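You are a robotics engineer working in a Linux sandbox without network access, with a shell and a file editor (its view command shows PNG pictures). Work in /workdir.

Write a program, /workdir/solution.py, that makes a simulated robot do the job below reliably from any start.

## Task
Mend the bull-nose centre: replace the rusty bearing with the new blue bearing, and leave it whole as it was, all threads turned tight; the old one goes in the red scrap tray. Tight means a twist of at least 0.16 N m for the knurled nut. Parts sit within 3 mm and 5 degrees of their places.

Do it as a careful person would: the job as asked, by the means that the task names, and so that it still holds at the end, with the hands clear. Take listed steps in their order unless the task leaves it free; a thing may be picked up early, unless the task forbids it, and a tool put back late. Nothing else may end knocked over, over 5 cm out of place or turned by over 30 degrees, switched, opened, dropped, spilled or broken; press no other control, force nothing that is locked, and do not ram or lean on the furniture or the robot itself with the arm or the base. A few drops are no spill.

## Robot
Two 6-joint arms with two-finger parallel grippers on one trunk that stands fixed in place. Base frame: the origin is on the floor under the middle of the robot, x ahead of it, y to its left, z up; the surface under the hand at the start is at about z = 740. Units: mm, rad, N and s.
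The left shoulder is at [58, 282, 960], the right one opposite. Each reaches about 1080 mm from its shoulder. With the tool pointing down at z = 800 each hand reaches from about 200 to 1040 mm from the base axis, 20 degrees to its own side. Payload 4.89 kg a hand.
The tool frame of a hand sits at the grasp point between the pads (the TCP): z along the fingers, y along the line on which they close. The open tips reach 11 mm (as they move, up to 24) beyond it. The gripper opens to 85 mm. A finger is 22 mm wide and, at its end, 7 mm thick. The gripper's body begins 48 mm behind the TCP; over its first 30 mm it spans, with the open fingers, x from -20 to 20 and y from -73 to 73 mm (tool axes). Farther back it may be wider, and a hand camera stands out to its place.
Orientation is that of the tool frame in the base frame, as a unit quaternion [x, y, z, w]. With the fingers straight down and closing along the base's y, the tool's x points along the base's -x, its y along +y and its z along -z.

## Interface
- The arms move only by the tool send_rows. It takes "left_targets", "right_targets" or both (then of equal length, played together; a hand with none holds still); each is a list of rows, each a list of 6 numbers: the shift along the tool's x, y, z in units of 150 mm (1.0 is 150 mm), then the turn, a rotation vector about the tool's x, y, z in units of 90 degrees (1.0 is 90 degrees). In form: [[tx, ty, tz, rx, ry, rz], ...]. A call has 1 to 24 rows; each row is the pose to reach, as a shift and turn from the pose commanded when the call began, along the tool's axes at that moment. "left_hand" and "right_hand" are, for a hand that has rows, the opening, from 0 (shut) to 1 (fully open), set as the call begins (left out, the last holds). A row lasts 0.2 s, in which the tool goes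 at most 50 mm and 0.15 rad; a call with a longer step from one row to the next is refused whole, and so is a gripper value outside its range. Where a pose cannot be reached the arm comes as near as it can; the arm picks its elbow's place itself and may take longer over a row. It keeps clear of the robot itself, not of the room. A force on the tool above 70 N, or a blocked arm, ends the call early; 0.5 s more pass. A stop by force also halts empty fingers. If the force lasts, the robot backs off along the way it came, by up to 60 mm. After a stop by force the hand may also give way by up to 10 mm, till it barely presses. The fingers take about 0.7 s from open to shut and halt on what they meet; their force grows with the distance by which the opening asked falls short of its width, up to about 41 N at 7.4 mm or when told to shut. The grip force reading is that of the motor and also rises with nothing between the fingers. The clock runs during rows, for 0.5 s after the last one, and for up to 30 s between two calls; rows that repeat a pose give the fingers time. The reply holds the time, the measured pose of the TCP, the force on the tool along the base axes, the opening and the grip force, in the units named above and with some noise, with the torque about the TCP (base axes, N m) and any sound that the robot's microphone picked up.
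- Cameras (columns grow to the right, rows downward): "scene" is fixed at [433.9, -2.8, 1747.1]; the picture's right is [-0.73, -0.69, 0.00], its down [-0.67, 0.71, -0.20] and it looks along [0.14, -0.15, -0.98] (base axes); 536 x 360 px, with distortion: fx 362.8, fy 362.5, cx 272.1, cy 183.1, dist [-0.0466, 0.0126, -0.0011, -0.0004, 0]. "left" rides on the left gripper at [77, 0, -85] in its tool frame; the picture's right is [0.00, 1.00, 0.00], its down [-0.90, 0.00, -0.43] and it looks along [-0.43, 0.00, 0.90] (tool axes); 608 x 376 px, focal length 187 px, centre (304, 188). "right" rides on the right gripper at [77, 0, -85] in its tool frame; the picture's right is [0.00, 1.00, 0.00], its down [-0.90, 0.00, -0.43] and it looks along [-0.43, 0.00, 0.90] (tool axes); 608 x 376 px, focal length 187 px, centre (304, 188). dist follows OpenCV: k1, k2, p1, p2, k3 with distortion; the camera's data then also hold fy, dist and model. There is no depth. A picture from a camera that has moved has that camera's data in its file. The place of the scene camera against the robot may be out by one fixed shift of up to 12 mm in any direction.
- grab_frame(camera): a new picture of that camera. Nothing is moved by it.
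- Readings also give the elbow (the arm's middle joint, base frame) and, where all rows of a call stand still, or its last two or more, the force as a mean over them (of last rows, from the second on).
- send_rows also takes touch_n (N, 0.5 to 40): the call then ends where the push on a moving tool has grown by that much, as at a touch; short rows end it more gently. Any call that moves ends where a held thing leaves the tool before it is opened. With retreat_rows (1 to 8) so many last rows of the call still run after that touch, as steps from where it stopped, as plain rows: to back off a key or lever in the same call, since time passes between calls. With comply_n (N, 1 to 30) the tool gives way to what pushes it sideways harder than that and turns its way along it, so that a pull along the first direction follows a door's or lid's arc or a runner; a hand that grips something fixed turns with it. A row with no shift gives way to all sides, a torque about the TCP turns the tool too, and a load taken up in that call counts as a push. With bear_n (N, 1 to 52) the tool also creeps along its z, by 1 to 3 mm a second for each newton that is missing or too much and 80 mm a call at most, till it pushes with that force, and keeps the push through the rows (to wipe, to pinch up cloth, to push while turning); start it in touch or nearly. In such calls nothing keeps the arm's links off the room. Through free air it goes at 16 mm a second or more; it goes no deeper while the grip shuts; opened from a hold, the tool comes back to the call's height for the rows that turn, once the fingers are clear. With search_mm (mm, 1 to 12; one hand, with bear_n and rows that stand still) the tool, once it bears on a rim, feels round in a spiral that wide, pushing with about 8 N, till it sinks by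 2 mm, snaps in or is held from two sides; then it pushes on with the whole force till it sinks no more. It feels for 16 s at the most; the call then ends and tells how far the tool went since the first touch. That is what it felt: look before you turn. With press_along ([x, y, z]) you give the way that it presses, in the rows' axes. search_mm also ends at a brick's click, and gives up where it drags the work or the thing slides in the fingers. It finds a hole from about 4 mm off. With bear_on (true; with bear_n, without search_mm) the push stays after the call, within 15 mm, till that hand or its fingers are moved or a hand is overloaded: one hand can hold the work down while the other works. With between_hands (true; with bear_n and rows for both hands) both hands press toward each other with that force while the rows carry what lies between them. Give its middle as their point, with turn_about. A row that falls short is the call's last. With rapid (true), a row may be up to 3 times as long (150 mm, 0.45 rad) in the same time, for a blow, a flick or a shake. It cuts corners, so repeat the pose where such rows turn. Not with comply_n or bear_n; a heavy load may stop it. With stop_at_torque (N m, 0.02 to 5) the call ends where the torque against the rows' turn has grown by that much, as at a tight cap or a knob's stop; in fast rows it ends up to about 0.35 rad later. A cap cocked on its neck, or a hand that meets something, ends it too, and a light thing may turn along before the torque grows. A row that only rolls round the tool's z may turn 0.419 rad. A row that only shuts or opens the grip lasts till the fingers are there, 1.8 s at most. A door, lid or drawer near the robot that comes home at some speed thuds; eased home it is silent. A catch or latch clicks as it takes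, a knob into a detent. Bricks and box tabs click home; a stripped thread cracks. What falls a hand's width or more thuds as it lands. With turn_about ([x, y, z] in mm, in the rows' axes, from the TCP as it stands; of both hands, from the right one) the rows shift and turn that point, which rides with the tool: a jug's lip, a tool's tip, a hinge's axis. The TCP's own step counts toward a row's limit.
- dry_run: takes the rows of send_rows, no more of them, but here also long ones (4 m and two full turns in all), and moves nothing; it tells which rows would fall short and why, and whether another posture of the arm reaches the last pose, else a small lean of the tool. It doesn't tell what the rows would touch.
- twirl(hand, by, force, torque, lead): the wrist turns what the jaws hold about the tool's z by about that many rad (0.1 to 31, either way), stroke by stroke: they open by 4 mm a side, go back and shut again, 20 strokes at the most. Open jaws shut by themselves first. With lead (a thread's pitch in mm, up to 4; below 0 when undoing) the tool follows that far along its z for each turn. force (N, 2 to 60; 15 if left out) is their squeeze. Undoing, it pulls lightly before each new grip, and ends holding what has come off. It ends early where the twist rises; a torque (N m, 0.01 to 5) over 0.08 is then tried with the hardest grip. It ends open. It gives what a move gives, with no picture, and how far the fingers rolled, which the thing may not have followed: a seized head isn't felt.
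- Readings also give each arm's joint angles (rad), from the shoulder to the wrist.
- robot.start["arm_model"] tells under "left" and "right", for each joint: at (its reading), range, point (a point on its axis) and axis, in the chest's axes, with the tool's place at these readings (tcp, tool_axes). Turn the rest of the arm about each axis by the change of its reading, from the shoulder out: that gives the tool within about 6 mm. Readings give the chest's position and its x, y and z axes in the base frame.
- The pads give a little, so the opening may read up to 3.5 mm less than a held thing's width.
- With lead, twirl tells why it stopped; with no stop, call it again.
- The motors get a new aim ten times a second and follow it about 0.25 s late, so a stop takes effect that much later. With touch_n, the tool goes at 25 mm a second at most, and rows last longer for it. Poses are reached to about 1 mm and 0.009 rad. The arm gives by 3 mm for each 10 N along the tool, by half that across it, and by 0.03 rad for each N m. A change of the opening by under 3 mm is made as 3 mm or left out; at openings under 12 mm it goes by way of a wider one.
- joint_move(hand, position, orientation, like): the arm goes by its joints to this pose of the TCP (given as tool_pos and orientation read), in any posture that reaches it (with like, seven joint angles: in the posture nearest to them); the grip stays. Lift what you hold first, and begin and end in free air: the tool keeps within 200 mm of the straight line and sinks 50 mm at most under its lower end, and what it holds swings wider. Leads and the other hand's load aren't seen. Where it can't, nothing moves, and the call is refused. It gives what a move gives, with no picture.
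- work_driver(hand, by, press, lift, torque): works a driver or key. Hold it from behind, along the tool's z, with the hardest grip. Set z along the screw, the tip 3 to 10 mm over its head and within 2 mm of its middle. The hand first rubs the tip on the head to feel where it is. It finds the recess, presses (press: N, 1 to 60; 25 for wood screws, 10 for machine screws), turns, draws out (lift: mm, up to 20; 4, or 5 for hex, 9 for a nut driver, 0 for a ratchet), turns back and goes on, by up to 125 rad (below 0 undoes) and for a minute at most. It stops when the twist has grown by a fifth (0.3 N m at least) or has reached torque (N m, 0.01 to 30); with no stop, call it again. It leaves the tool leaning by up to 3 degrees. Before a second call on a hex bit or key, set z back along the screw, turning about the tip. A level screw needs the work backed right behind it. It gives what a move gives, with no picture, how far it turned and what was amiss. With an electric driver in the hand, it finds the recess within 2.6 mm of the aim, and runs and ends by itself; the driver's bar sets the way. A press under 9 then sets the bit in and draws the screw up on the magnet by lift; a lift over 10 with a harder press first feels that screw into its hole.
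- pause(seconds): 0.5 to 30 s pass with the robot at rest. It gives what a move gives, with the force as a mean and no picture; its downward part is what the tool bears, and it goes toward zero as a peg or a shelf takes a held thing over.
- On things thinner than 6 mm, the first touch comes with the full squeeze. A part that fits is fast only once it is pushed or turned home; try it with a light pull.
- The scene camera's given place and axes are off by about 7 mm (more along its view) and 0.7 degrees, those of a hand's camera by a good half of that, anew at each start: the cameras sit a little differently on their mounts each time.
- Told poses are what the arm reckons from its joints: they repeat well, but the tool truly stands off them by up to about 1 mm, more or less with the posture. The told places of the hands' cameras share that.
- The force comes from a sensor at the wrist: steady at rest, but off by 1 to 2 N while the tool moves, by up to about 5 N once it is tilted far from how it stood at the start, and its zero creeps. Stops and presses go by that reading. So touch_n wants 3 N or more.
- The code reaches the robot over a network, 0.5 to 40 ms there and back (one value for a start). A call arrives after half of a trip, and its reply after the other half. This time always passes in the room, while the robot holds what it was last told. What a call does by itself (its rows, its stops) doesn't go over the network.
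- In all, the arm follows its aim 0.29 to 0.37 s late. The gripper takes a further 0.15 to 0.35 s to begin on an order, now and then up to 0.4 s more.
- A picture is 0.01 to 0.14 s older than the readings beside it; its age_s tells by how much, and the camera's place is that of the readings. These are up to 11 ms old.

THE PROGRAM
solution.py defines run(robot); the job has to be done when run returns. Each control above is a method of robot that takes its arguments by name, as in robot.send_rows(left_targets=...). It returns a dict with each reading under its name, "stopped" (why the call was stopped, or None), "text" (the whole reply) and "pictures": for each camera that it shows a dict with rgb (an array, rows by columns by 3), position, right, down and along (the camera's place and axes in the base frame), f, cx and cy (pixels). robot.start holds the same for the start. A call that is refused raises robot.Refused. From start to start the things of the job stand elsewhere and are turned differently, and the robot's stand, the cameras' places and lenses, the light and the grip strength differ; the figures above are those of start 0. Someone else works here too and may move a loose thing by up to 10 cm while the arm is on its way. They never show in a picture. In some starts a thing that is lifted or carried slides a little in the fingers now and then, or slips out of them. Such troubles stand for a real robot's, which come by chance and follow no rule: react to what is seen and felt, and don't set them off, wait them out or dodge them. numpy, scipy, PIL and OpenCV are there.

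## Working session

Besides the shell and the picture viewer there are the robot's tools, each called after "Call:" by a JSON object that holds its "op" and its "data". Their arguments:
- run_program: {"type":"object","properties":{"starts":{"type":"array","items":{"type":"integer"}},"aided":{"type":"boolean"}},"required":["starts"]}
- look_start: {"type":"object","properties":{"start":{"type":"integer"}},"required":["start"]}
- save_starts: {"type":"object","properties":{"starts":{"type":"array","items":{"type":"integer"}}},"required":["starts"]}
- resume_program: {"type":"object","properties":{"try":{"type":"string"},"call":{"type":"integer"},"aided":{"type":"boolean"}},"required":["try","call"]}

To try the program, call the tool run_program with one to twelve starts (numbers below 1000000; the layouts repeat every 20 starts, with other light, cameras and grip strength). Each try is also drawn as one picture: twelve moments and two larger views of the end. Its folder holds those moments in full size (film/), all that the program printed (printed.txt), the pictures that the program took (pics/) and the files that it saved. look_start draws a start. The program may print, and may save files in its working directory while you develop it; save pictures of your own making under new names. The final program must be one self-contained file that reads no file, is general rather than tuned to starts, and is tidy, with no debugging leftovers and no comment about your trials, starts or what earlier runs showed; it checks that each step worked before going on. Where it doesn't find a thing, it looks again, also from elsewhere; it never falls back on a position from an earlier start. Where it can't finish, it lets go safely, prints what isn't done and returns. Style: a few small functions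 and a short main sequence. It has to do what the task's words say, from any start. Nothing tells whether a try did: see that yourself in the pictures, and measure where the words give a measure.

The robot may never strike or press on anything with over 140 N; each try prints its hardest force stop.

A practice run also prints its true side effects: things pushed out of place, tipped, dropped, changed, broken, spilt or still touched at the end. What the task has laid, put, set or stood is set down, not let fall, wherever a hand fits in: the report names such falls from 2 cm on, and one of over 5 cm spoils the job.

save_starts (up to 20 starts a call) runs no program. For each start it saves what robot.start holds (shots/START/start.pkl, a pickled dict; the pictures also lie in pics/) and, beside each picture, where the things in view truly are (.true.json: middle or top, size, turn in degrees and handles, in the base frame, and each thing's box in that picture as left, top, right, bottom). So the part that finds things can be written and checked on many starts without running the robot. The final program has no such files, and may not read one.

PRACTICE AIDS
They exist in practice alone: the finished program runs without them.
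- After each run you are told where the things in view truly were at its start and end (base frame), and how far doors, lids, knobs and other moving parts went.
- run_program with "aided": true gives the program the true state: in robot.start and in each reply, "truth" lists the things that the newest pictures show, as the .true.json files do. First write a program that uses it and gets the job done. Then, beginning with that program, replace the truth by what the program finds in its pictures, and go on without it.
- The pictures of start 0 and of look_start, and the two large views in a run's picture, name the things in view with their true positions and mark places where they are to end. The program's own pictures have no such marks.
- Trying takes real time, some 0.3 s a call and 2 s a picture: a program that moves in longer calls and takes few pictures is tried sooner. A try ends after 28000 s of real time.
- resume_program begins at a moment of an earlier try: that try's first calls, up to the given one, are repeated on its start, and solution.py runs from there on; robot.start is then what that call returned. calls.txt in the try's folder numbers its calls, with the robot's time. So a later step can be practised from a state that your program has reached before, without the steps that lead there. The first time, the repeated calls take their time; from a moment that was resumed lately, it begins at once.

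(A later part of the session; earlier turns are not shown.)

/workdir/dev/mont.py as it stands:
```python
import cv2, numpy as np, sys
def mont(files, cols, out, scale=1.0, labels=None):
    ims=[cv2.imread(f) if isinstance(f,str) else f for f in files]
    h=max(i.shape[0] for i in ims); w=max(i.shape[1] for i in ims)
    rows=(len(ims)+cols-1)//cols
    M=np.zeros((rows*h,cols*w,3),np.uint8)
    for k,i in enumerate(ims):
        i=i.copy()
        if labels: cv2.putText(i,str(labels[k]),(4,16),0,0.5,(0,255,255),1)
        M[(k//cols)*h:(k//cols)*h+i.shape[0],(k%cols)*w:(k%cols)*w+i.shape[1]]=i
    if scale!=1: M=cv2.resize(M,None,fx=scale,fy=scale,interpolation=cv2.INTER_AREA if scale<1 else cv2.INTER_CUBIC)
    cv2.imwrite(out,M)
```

View /workdir/dev/m1.png

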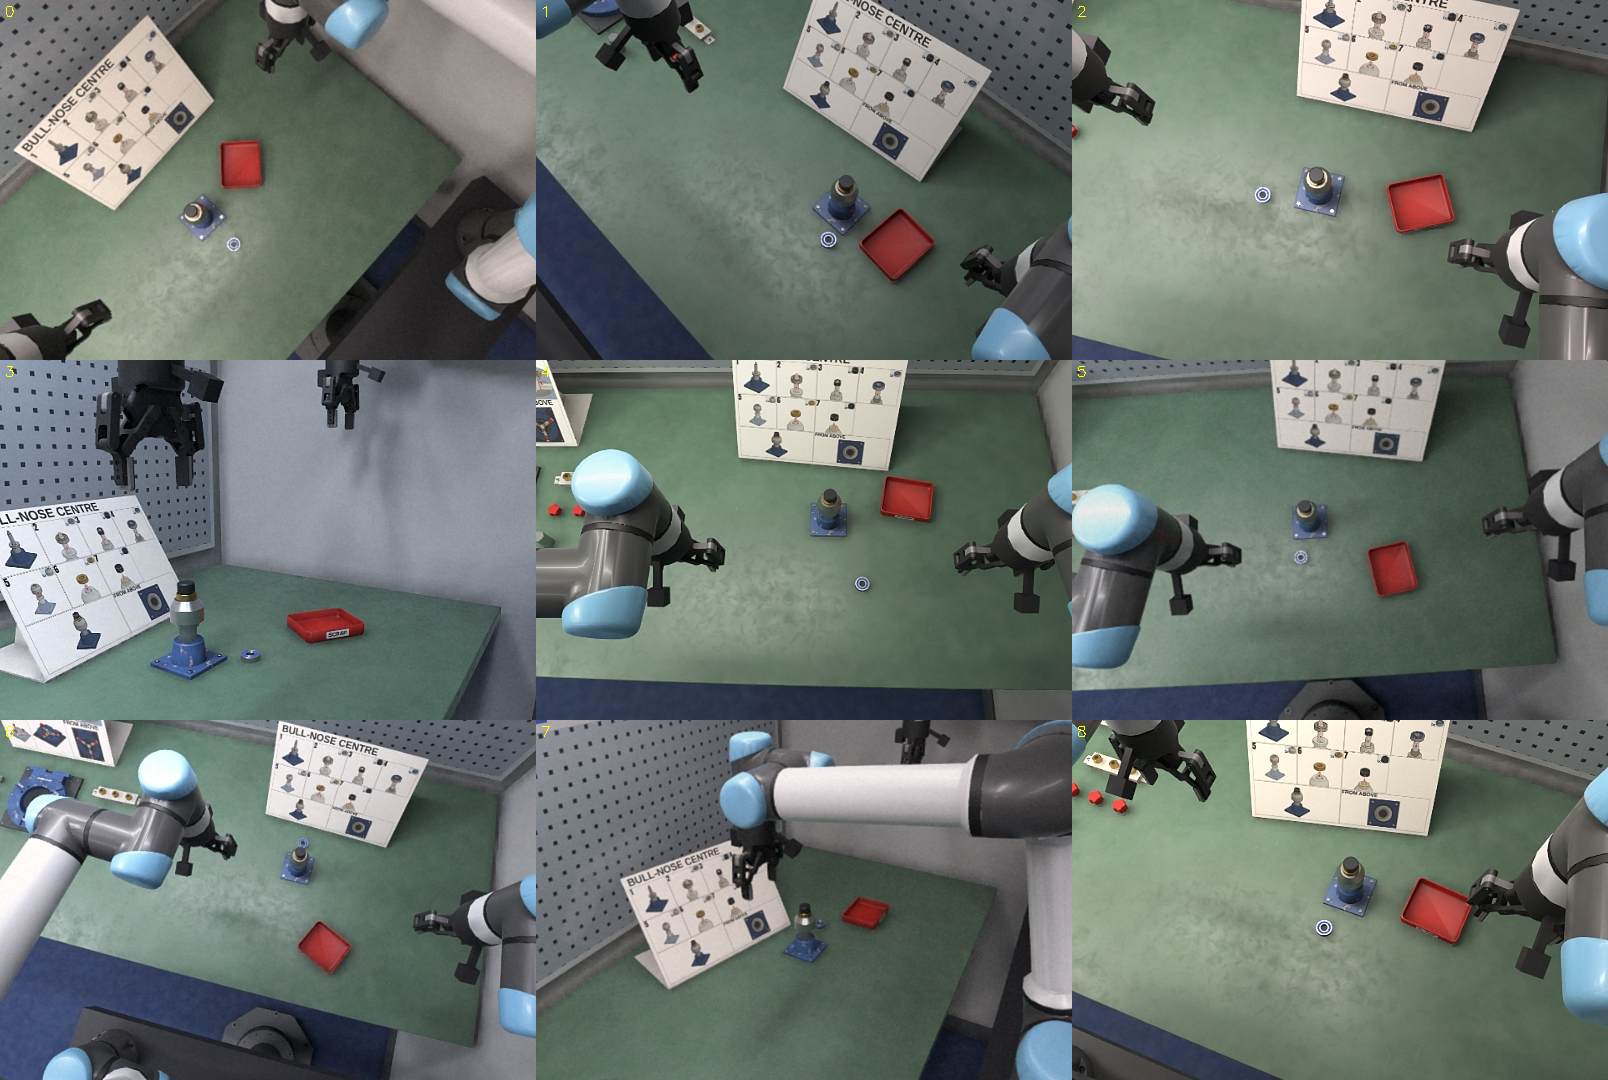

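View /workdir/dev/m2.png

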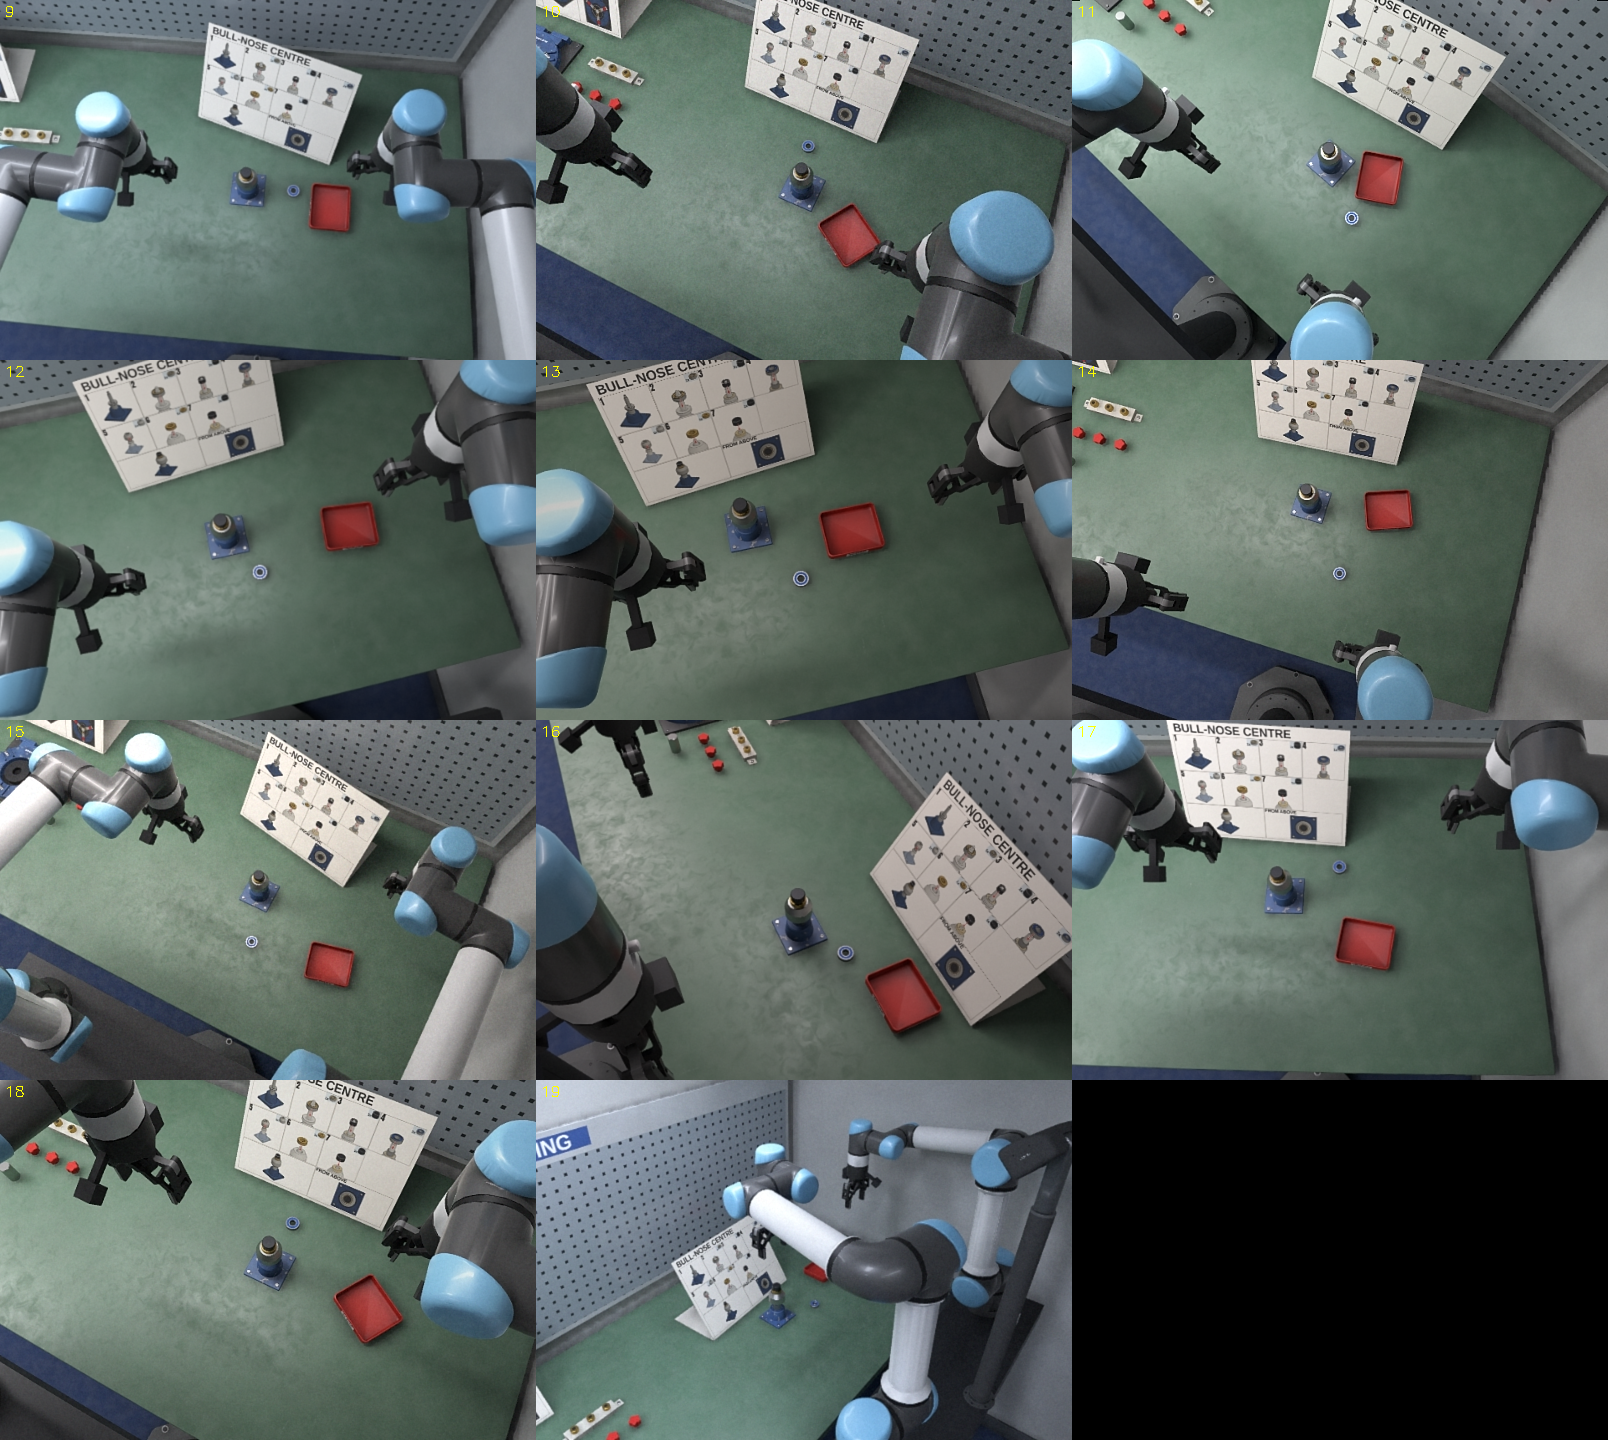

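```bash
cd /workdir; cat > dev/base.py <<'E'
import numpy as np, cv2
from scipy.spatial.transform import Rotation as Rot

def down(yaw=0.0, tilt=0.0):
    return Rot.from_euler('z', yaw) * Rot.from_euler('y', np.pi - tilt)

class Arm:
    def __init__(self, robot, side):
        self.robot, self.side, self.r = robot, side, robot.start
    def get(self, k): return np.array(self.r[self.side + '_' + k], float)
    @property
    def pos(self): return self.get('tool_pos')
    @property
    def rot(self): return Rot.from_quat(self.get('orientation'))
    def rows(self, rows, hand=None, **kw):
        kw[self.side + '_targets'] = [[float(v) for v in r] for r in rows]
        if hand is not None: kw[self.side + '_hand'] = float(np.clip(hand / 85.0, 0, 1))
        self.r = self.robot.send_rows(**kw)
        return self.r
    def move(self, pos, rot=None, step=40.0, hand=None, hold=1, **kw):
        pos = np.array(pos, float)
        while True:
            R = self.rot
            d = R.inv().apply(pos - self.pos)
            w = (R.inv() * rot).as_rotvec() if rot is not None else np.zeros(3)
            n = int(max(1, np.ceil(np.linalg.norm(d) / step), np.ceil(np.linalg.norm(w) / 0.13)))
            m = min(n, 24 - hold)
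            rows = [np.r_[d / 150, w / (np.pi / 2)] * (k + 1) / n for k in range(m)]
            rows += [rows[-1]] * hold
            self.rows(rows, hand, **kw)
            if m == n or self.r['stopped']: return self.r
    def snap(self):
        r = self.robot.grab_frame(camera=self.side)
        return r['pictures'][self.side]
CAM = np.array([77., 0, -85])
E
cat dev/base.py > solution.py; cat >> solution.py <<'E'
def run(robot):
    a = Arm(robot, 'left')
    R = down(np.radians(-4), np.radians(35))
    first = True
    for c in [(700,104,1010),(760,230,1010),(760,104,1010),(760,-20,1010),(725,-20,955),(725,104,955),(725,230,955)]:
        r = a.move(np.array(c) - R.apply(CAM), R)
        if first: print(r['text'], r.keys(), r['pictures'].keys())
        p = robot.grab_frame(camera='left')
        if first: print(p['text'], p.keys())
        first = False
        print(c, a.pos, r['stopped'])
    a.move([600,200,1100], down())
    # views of the assembly
    for c, tilt in [((490,50,940),35),((500,50,860),55),((560,50,1010),0)]:
        R = down(0, np.radians(tilt))
        if tilt == 35: a.move([500,50,1100], down())
        if tilt == 0: a.move([540,50,1000], down())
        t = np.array(c) - R.apply(CAM)
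        if tilt: t[0] -= 25
        r = a.move(t, R)
        a.snap(); print(c, a.pos, r['stopped'])
E
```

```text
(no output)
```

Call:
{"op": "run_program", "data": {"starts": [17], "aided": true}}

```text
start 17: the program ran to its end; ended at 24 s after 23 calls; force stops 0; side effects: none; picture: runs/002_start17/film.png
truly, at the start (base frame, mm): blue bearing middle [720.0, -86.0, 745.0], turned 97.0 degrees; centre cone middle [640.0, 50.0, 839.0], turned -90.0 degrees; brass clamp collar middle [640.0, 50.0, 862.0], turned -90.0 degrees; knurled nut middle [640.0, 50.0, 878.0], turned -90.0 degrees; centre scrap top [515.0, -153.0, 744.0], turned -100.0 degrees; leaflet middle [894.0, 104.0, 873.0], turned -94.0 degrees
truly, at the end (base frame, mm): blue bearing middle [720.0, -86.0, 745.0], turned 97.0 degrees; centre cone middle [640.0, 50.0, 839.0], turned -90.0 degrees; brass clamp collar middle [640.0, 50.0, 862.0], turned -90.0 degrees; knurled nut middle [640.0, 50.0, 878.0], turned -90.0 degrees; centre scrap top [515.0, -153.0, 744.0], turned -100.0 degrees; leaflet middle [894.0, 104.0, 873.0], turned -94.0 degrees; red scrap tray middle [515.0, -153.0, 752.0], turned -100.0 degrees
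time: 2.3
left_tool_pos: [811.3, 96.4, 984.4]
left_orientation: [0.033, 0.954, -0.011, 0.299]
left_contact_force: [1.2, -0.4, 0.1]
left_moment: [0.05, 0.2, 0.06]
left_width: 85.1
left_finger_force: 0.1
left_joint angles: [0.278, 0.614, 0.0, 1.433, 2.646, 1.688, 0.173]
left_elbow: [294.0, 346.2, 1307.0]
right_tool_pos: [600.8, -326.3, 1159.9]
right_orientation: [0.0, 1.0, 0.0, 0.001]
right_contact_force: [-0.3, 0.1, 0.2]
right_moment: [0.0, -0.05, -0.02]
right_width: 85.1
right_finger_force: 0.0
right_joint angles: [-0.075, 0.096, 0.0, 1.426, 1.524, 1.571, -0.075]
right_elbow: [101.0, -415.8, 1383.1]
left joints allow a turn about the tool's z of: [3.142, -2.793]
chest position: [-0.1, -0.0, 960.1]
chest axes: [[1.0, -0.0001, 0.0001], [0.0001, 1.0, -0.0001], [-0.0001, 0.0001, 1.0]] dict_keys(['stopped', 'text', 'time', 'left_tool_pos', 'left_orientation', 'left_contact_force', 'left_moment', 'left_width', 'left_finger_force', 'left_joint angles', 'left_elbow', 'right_tool_pos', 'right_orientation', 'right_contact_force', 'right_moment', 'right_width', 'right_finger_force', 'right_joint angles', 'right_elbow', "left joints allow a turn about the tool's z of", 'chest position', 'chest axes', 'truth', 'pictures']) dict_keys([])
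taken dict_keys(['stopped', 'text', 'taken', 'truth', 'pictures'])
(700, 104, 1010) [811.3  96.4 984.4] None
(760, 230, 1010) [871.9 222.5 985. ] None
(760, 104, 1010) [871.8  95.5 984.1] None
(760, -20, 1010) [871.2 -28.4 983.9] None
(725, -20, 955) [836.5 -26.5 929.8] None
(725, 104, 955) [836.8  95.6 930.2] None
(725, 230, 955) [836.5 223.2 929.4] None
(490, 50, 940) [577.1  49.9 914.4] None
(500, 50, 860) [588.7  50.1 874.8] None
(560, 50, 1010) [636.6  50.  925. ] None
```

```bash
cd /workdir; ls -R runs/002_start17 | head -70; cat runs/002_start17/calls.txt | cut -c1-200
```

```text
runs/002_start17:
calls.txt
film
film.png
pics
printed.txt
solution.py

runs/002_start17/film:
00_0s.png
01_0s.png
02_6s.png
03_6s.png
04_12s.png
05_12s.png
06_19s.png
07_19s.png
08_24s.png
09_24s.png
10_24s.png
11_24s.png

runs/002_start17/pics:
000_left.json
000_left.png
000_right.json
000_right.png
000_scene.json
000_scene.png
002_left.json
002_left.png
004_left.json
004_left.png
007_left.json
007_left.png
009_left.json
009_left.png
011_left.json
011_left.png
013_left.json
013_left.png
016_left.json
016_left.png
021_left.json
021_left.png
023_left.json
023_left.png
027_left.json
027_left.png
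1 2.3 s send_rows
2 2.3 s grab_frame
3 4.0 s send_rows
4 4.0 s grab_frame
5 5.7 s send_rows
6 5.7 s grab_frame
7 7.4 s send_rows
8 7.4 s grab_frame
9 8.7 s send_rows
10 8.7 s grab_frame
11 10.5 s send_rows
12 10.5 s grab_frame
13 12.2 s send_rows
14 12.2 s grab_frame
15 14.7 s send_rows
16 16.5 s send_rows
17 18.6 s send_rows
18 18.6 s grab_frame
19 20.1 s send_rows
20 20.1 s grab_frame
21 22.6 s send_rows
22 24.2 s send_rows
23 24.3 s grab_frame
```

```bash
cd /workdir/dev; python3 -c "
from mont import *
d='../runs/002_start17/pics/'
ims=[cv2.imread(d+f'{k:03d}_left.png')[::-1,::-1].copy() for k in (4,7,9,11,13,16)]
mont([ims[0],ims[1],ims[2],ims[5],ims[4],ims[3]],3,'m1.png')
ims=[cv2.imread(d+f'{k:03d}_left.png')[::-1,::-1].copy() for k in (2,21,23,27)]
mont(ims,2,'m2.png',1.4)
"
```

```text
(no output)
```

View /workdir/dev/m1.png

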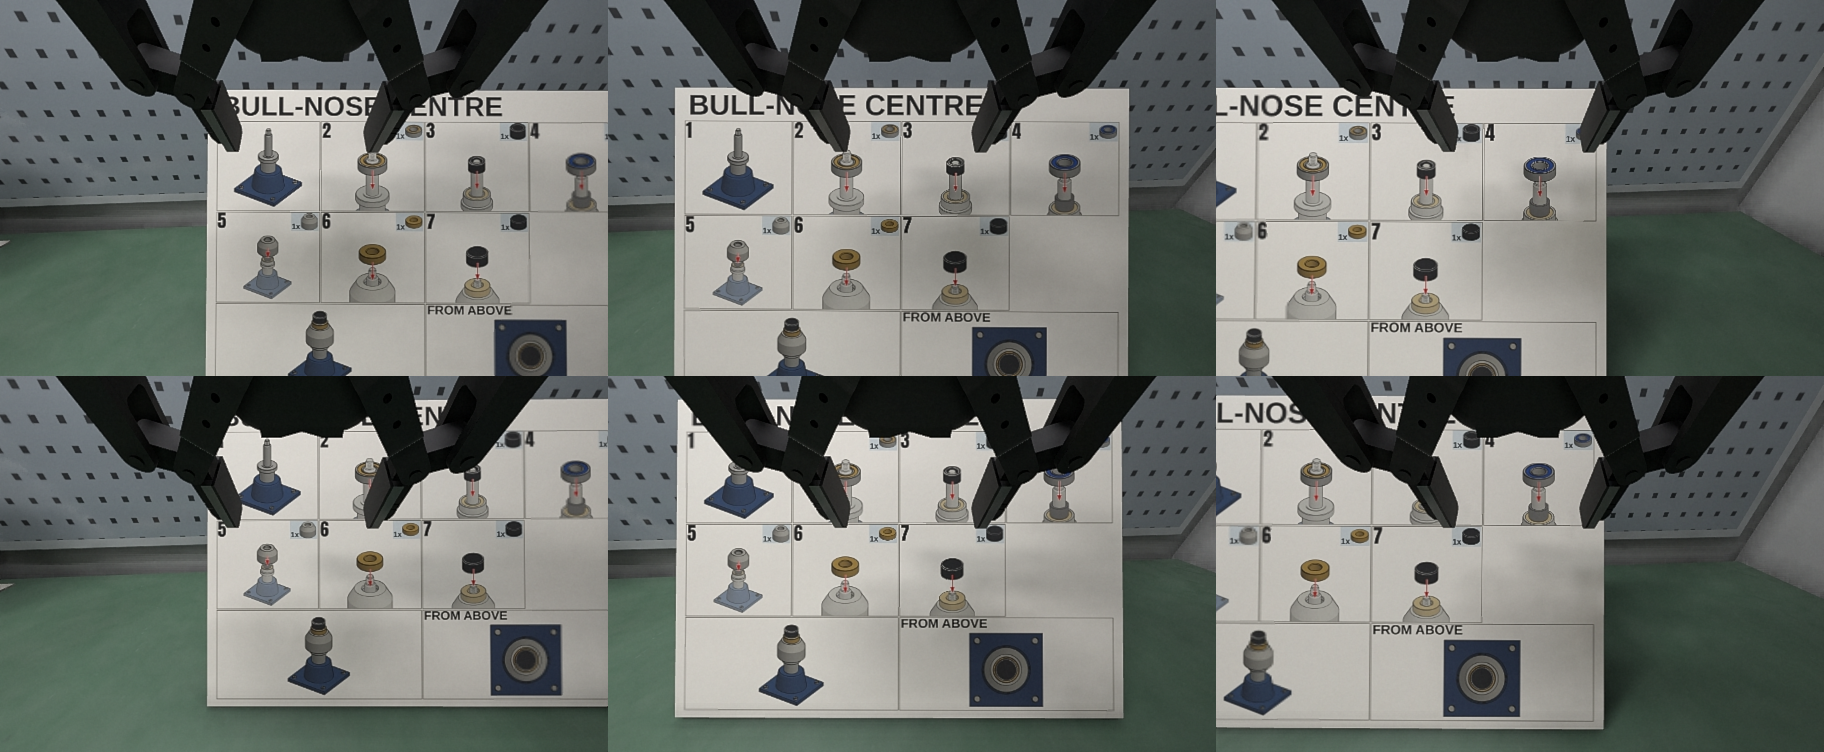

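View /workdir/dev/m2.png

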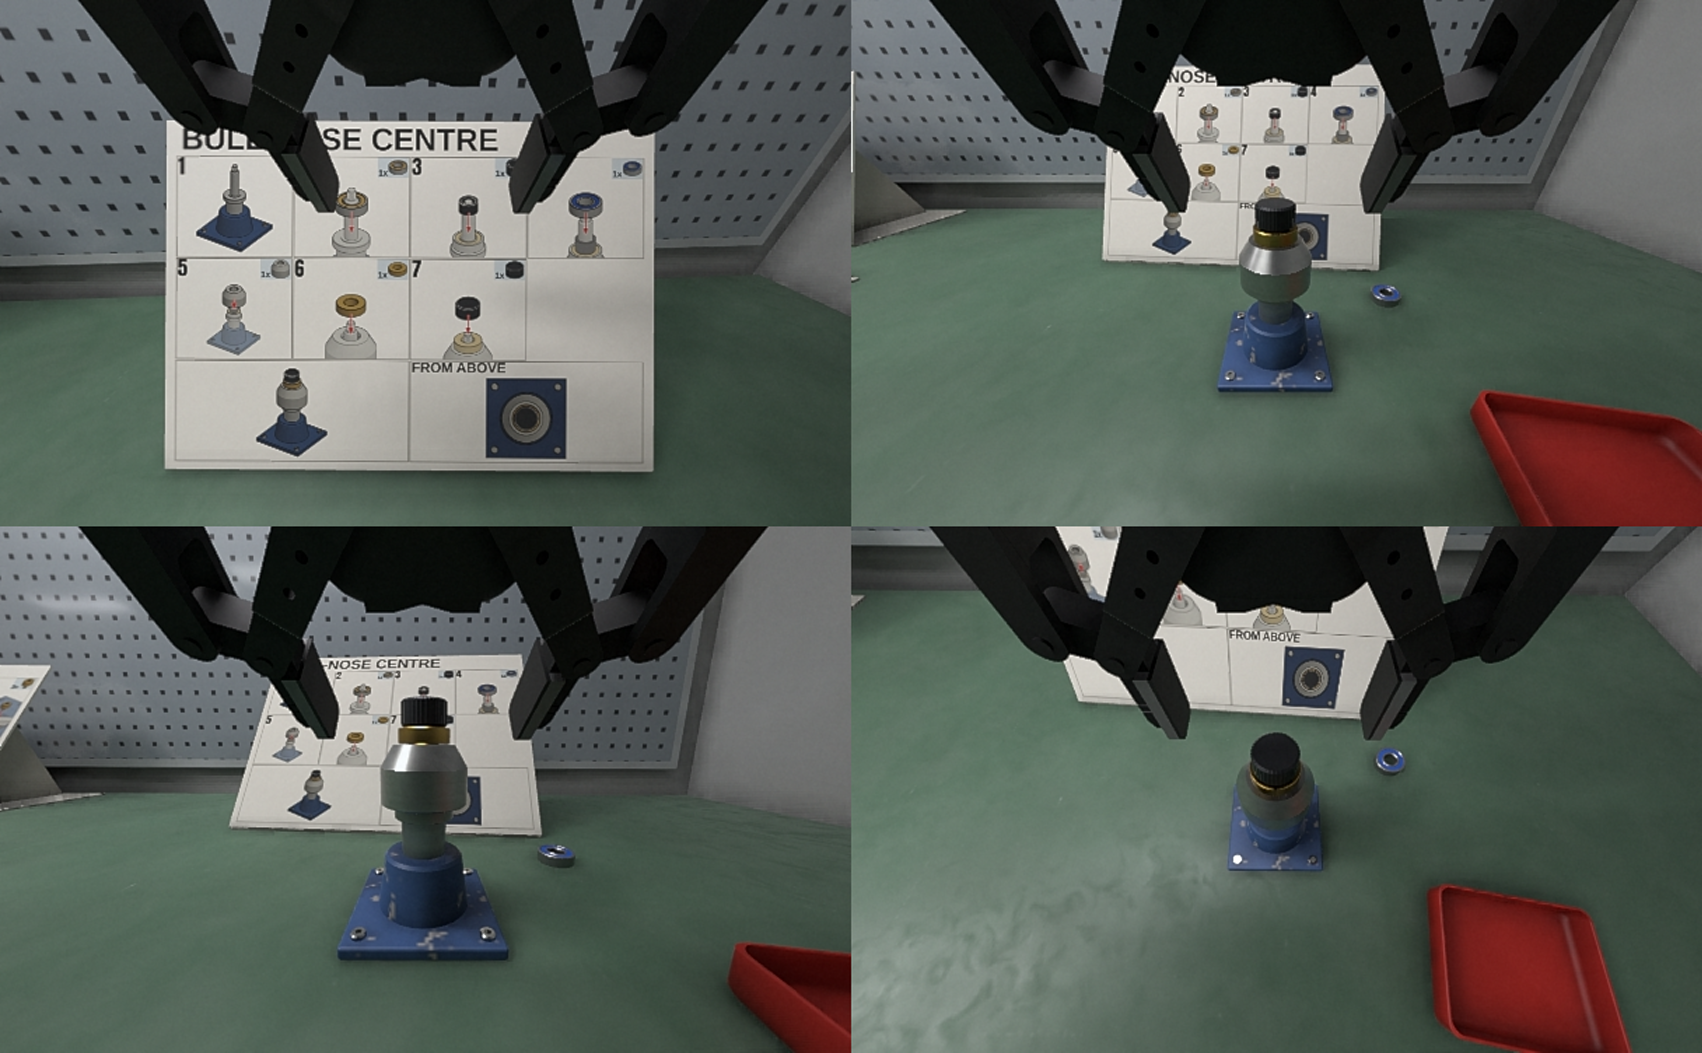

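```bash
cd /workdir/dev; python3 -c "
from mont import *
d='../runs/002_start17/pics/'
a=cv2.imread(d+'007_left.png')[::-1,::-1].copy()
cv2.imwrite('m1.png',cv2.resize(a[115:320,70:520],None,fx=4,fy=4,interpolation=cv2.INTER_CUBIC))
ims=[cv2.resize(cv2.imread(d+f'{k:03d}_left.png')[::-1,::-1][110:320,230:380].copy(),None,fx=4,fy=4,interpolation=cv2.INTER_CUBIC) for k in (21,23,27)]
mont(ims,3,'m2.png',1)
"
```

```text
(no output)
```

View /workdir/dev/m1.png

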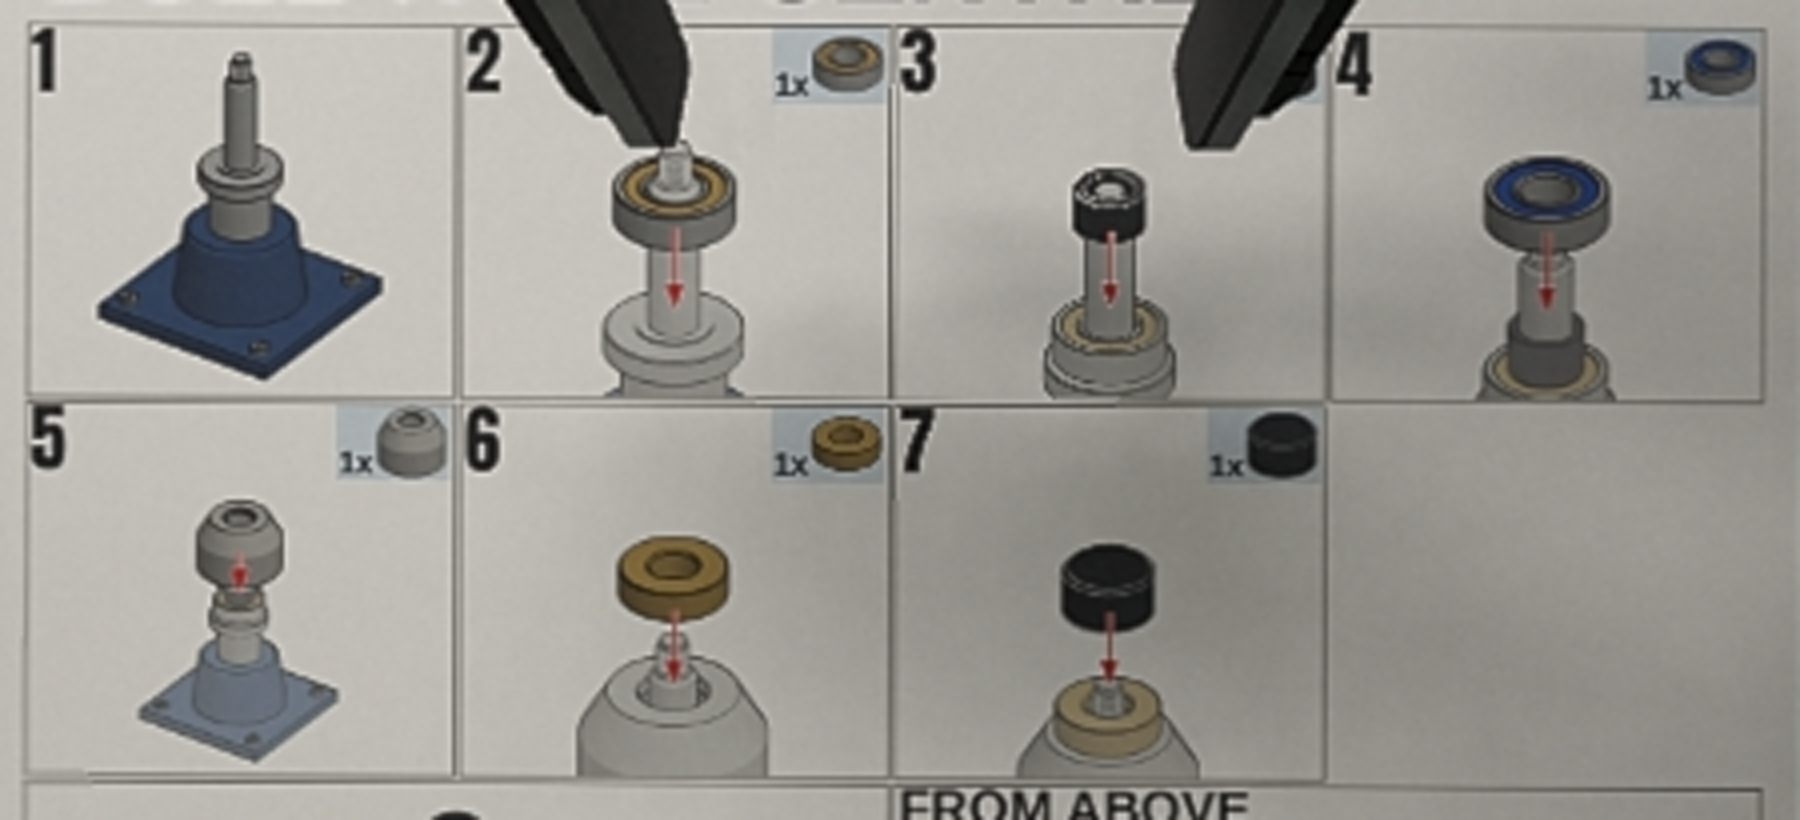

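View /workdir/dev/m2.png

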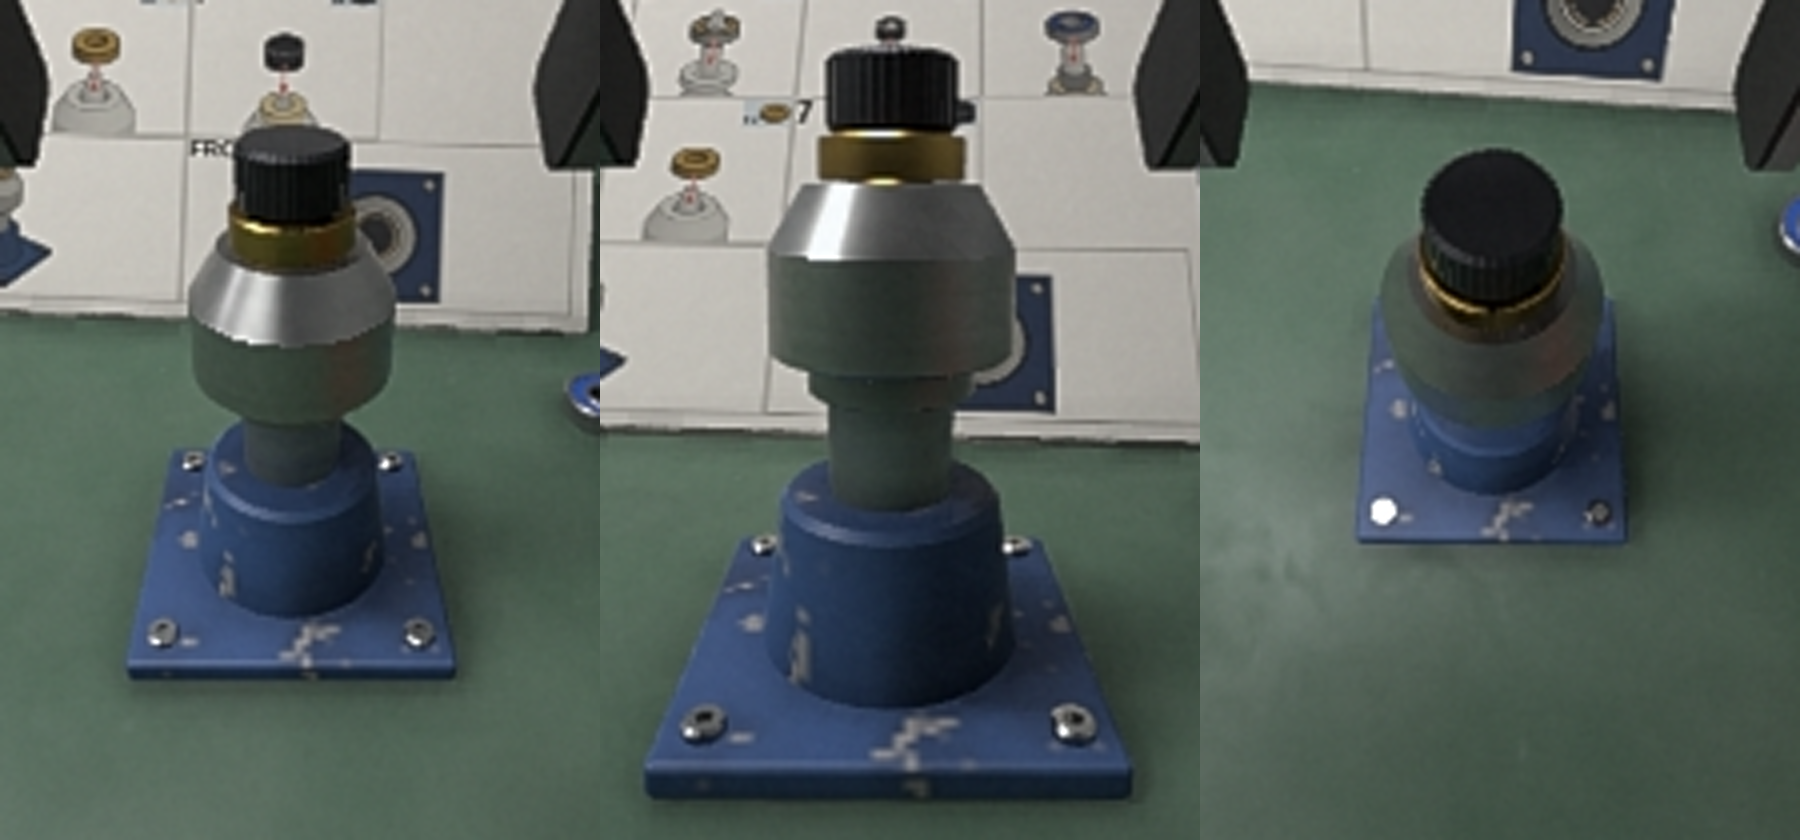

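```bash
cd /workdir; cat >> dev/base.py <<'E'
def brief(a, tag=''):
    r = a.r
    print(f"[{tag}] t={r['time']} pos={a.pos} F={a.get('contact_force')} M={a.get('moment')} w={a.get('width')} gf={a.get('finger_force')} stop={r['stopped']}")
    extra = [l for l in r['text'].split('\n') if not l.startswith(('time','left','right','chest'))]
    if extra: print('    ', extra)
def truth(r, names=None):
    for t in r.get('truth', []):
        if 'centre' in t and t['name'] not in ('leaflet','red scrap tray'): print('      ', t['name'], t['centre'], t['size'], 'yaw', t['yaw'], 'tilt', t['tilt'], t['foot_top_z'])
E
cat dev/base.py > solution.py; cat >> solution.py <<'E'
def run(robot):
    print(type(robot.start['truth']), robot.start['truth'])
    a = Arm(robot, 'right'); o = Arm(robot, 'left')
    X, Y = 640, 50
    R = down(np.radians(-90), np.radians(50))
    o.move([X, Y+200, 1000], R); o.move([X, Y+130, 890], R)
    a.r = o.r
    def obs():
        r = robot.grab_frame(camera='left'); truth(r)
    obs()
    D = down()
    a.move([X, Y, 1000], D, hand=50); brief(a); a.snap()
    a.move([X, Y, 930], D); brief(a); a.snap()
    a.move([X, Y, 895.5], D, step=10); brief(a); a.snap()
    a.move([X, Y, 895.5], D, hand=0, hold=3); brief(a, 'grip'); obs()
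    a.move([X, Y, 895.5], D, hand=45, hold=3); brief(a, 'open')
    for k in range(3):
        a.r = robot.twirl(hand='right', by=-12.0, force=40, lead=-1.25); brief(a, 'twirl'); print(a.r['text']); obs()
        if a.get('width') < 32: break
    a.move(a.pos + [0,0,30], step=5); brief(a, 'lift'); obs(); a.snap()
E
```

```text
(no output)
```

Call:
{"op": "run_program", "data": {"starts": [0], "aided": true}}

```text
start 0: the program ran to its end; ended at 201 s after 21 calls; force stops 0; side effects: centre nut is still touched; picture: runs/003_start0/film.png
truly, at the start (base frame, mm): blue bearing middle [525.0, 41.0, 745.0], turned -58.0 degrees; centre cone middle [640.0, 50.0, 839.0], turned -90.0 degrees; brass clamp collar middle [640.0, 50.0, 862.0], turned -90.0 degrees; knurled nut middle [640.0, 50.0, 878.0], turned -90.0 degrees; centre scrap top [667.0, -128.0, 744.0], turned 137.0 degrees; red scrap tray middle [667.0, -128.0, 752.0], turned 137.0 degrees
truly, at the end (base frame, mm): blue bearing middle [525.0, 41.0, 745.0], turned -58.0 degrees; centre cone middle [640.0, 50.0, 839.0], turned -90.0 degrees; brass clamp collar middle [640.0, 50.0, 862.0], turned -90.0 degrees; knurled nut middle [640.0, 50.0, 922.0], turned 96.0 degrees; centre scrap top [667.0, -128.0, 744.0], turned 137.0 degrees; red scrap tray middle [667.0, -128.0, 752.0], turned 137.0 degrees; leaflet middle [942.0, 4.0, 873.0], turned -86.0 degrees
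angles: [0.497, 0.686, 0.0, 1.26, 1.948, 1.56, -1.503]
right_elbow: [292.9, -284.9, 1288.9]
chest position: [-0.1, -0.1, 960.0]
chest axes: [[1.0, 0.0, 0.0], [0.0, 1.0, 0.0], [0.0, 0.0, 1.0]]
fingers rolled: -12.008
strokes: 5
       blue bearing [525.0, 41.0, 745.0] [35.0, 35.0, 11.0] yaw -58.0 tilt 0 [740.0, 751.0]
       centre cone [640.0, 50.0, 839.0] [58.0, 58.0, 39.0] yaw -90.0 tilt 0 [820.0, 859.0]
       brass clamp collar [640.0, 50.0, 862.0] [34.0, 34.0, 14.0] yaw -90.0 tilt 0 [855.0, 869.0]
       knurled nut [640.0, 50.0, 884.0] [30.0, 30.0, 17.0] yaw -154.0 tilt 0 [876.0, 893.0]
[twirl] t=199.3 pos=[640.5  50.5 909.7] F=[ 0.4  0.1 -0.4] M=[-0.01  0.01 -0.02] w=29.6 gf=41.1 stop=it has come off its thread and is still held
     ['fingers rolled: -10.647', 'strokes: 4', 'stopped: it has come off its thread and is still held']
time: 199.3
left_tool_pos: [640.5, 180.2, 890.1]
left_orientation: [0.639, 0.642, -0.3, 0.299]
left_contact_force: [-3.0, -2.2, -1.1]
left_moment: [0.05, -0.18, 0.35]
left_width: 85.3
left_finger_force: 0.1
left_joint angles: [-0.14, 0.468, 0.0, 1.89, 2.194, 0.709, -1.782]
left_elbow: [251.0, 440.0, 1338.9]
right_tool_pos: [640.5, 50.5, 909.7]
right_orientation: [0.999, 0.034, 0.0, 0.004]
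right_contact_force: [0.4, 0.1, -0.4]
right_moment: [-0.01, 0.01, -0.02]
right_width: 29.6
right_finger_force: 41.1
right_joint angles: [0.503, 0.686, 0.0, 1.243, 1.923, 1.578, -2.705]
right_elbow: [292.0, -283.9, 1289.0]
chest position: [-0.1, -0.1, 960.0]
chest axes: [[1.0, 0.0, 0.0], [0.0, 1.0, 0.0], [0.0, 0.0, 1.0]]
fingers rolled: -10.647
strokes: 4
stopped: it has come off its thread and is still held
       blue bearing [525.0, 41.0, 745.0] [35.0, 35.0, 11.0] yaw -58.0 tilt 0 [740.0, 751.0]
       centre cone [640.0, 50.0, 839.0] [58.0, 58.0, 39.0] yaw -90.0 tilt 0 [820.0, 859.0]
       brass clamp collar [640.0, 50.0, 862.0] [34.0, 34.0, 14.0] yaw -90.0 tilt 0 [855.0, 869.0]
       knurled nut [640.0, 50.0, 891.0] [30.0, 30.0, 17.0] yaw 96.0 tilt 1 [883.0, 900.0]
[lift] t=201.4 pos=[640.6  50.4 940.3] F=[ 0.9  0.1 -1.5] M=[-0.01  0.12 -0.04] w=29.6 gf=40.9 stop=None
       blue bearing [525.0, 41.0, 745.0] [35.0, 35.0, 11.0] yaw -58.0 tilt 0 [740.0, 751.0]
       centre cone [640.0, 50.0, 839.0] [58.0, 58.0, 39.0] yaw -90.0 tilt 0 [820.0, 859.0]
       brass clamp collar [640.0, 50.0, 862.0] [34.0, 34.0, 14.0] yaw -90.0 tilt 0 [855.0, 869.0]
       knurled nut [640.0, 50.0, 922.0] [30.0, 30.0, 17.0] yaw 96.0 tilt 1 [913.0, 930.0]
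```

```bash
cd /workdir; grep -vE '^(left_|right_|chest|time:)' runs/003_start0/printed.txt | cut -c1-260 | grep -v 'blue bearing \|centre cone \|brass clamp'; cat runs/003_start0/calls.txt | tr '\n' ';'; ls runs/003_start0/pics | grep png; cd dev;  python3 -c "
from mont import *
import glob
fs=sorted(glob.glob('../runs/003_start0/pics/*.png'))[3:]
ims=[cv2.resize(cv2.imread(f)[::-1,::-1][60:300,204:404].copy(),None,fx=2,fy=2,interpolation=cv2.INTER_CUBIC) for f in fs]
mont(ims,5,'m1.png',labels=[f.split('/')[-1] for f in fs])
"
```

```text
<class 'list'> [{'name': 'blue bearing', 'centre': [525.0, 41.0, 745.0], 'size': [35.0, 35.0, 11.0], 'yaw': -58.0, 'tilt': 0, 'foot_top_z': [740.0, 751.0]}, {'name': 'centre cone', 'centre': [640.0, 50.0, 839.0], 'size': [58.0, 58.0, 39.0], 'yaw': -90.0, 'tilt
       knurled nut [640.0, 50.0, 878.0] [30.0, 30.0, 17.0] yaw -90.0 tilt 0 [870.0, 887.0]
[] t=8.3 pos=[639.9  50.  999.9] F=[ 0.4 -0.1  0.2] M=[ 0.04  0.03 -0.02] w=50.3 gf=0.0 stop=None
[] t=9.6 pos=[640.   49.7 930.2] F=[0.6 0.4 0.6] M=[-0.04  0.06 -0.01] w=50.3 gf=0.1 stop=None
[] t=11.3 pos=[640.1  49.9 895.4] F=[ 0.5 -0.1  0.4] M=[0.04 0.08 0.  ] w=50.3 gf=0.0 stop=None
[grip] t=13.4 pos=[640.1  50.2 895.5] F=[0.2 1.2 1.2] M=[ 0.1  -0.01 -0.01] w=29.6 gf=40.8 stop=None
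       knurled nut [640.0, 50.0, 878.0] [30.0, 30.0, 17.0] yaw -90.0 tilt 0 [870.0, 887.0]
[open] t=14.9 pos=[640.1  50.2 895.5] F=[ 0.6 -0.1  0.6] M=[0.05 0.09 0.  ] w=44.9 gf=0.0 stop=None
[twirl] t=81.3 pos=[640.3  50.2 899.6] F=[0.6 0.5 0. ] M=[-0.04  0.08 -0.01] w=44.9 gf=0.1 stop=None
     ['fingers rolled: -12.008', 'strokes: 6']
fingers rolled: -12.008
strokes: 6
       knurled nut [640.0, 50.0, 881.0] [30.0, 30.0, 17.0] yaw -122.0 tilt 0 [873.0, 890.0]
[twirl] t=148.7 pos=[640.2  50.2 902.9] F=[ 0.8  0.  -0.3] M=[ 0.03  0.1  -0.01] w=44.9 gf=0.0 stop=None
     ['fingers rolled: -12.008', 'strokes: 5']
fingers rolled: -12.008
strokes: 5
       knurled nut [640.0, 50.0, 884.0] [30.0, 30.0, 17.0] yaw -154.0 tilt 0 [876.0, 893.0]
[twirl] t=199.3 pos=[640.5  50.5 909.7] F=[ 0.4  0.1 -0.4] M=[-0.01  0.01 -0.02] w=29.6 gf=41.1 stop=it has come off its thread and is still held
     ['fingers rolled: -10.647', 'strokes: 4', 'stopped: it has come off its thread and is still held']
fingers rolled: -10.647
strokes: 4
stopped: it has come off its thread and is still held
       knurled nut [640.0, 50.0, 891.0] [30.0, 30.0, 17.0] yaw 96.0 tilt 1 [883.0, 900.0]
[lift] t=201.4 pos=[640.6  50.4 940.3] F=[ 0.9  0.1 -1.5] M=[-0.01  0.12 -0.04] w=29.6 gf=40.9 stop=None
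       knurled nut [640.0, 50.0, 922.0] [30.0, 30.0, 17.0] yaw 96.0 tilt 1 [913.0, 930.0]
1 3.7 s send_rows;2 5.4 s send_rows;3 5.4 s grab_frame;4 8.3 s send_rows;5 8.3 s grab_frame;6 9.6 s send_rows;7 9.6 s grab_frame;8 11.3 s send_rows;9 11.3 s grab_frame;10 13.4 s send_rows;11 13.4 s grab_frame;12 14.9 s send_rows;13 81.3 s twirl;14 81.3 s grab_frame;15 148.7 s twirl;16 148.8 s grab_frame;17 199.3 s twirl;18 199.3 s grab_frame;19 201.4 s send_rows;20 201.4 s grab_frame;21 201.4 s grab_frame;000_left.png
000_right.png
000_scene.png
004_left.png
006_right.png
008_right.png
011_right.png
013_left.png
017_left.png
020_left.png
023_left.png
025_left.png
026_right.png
```

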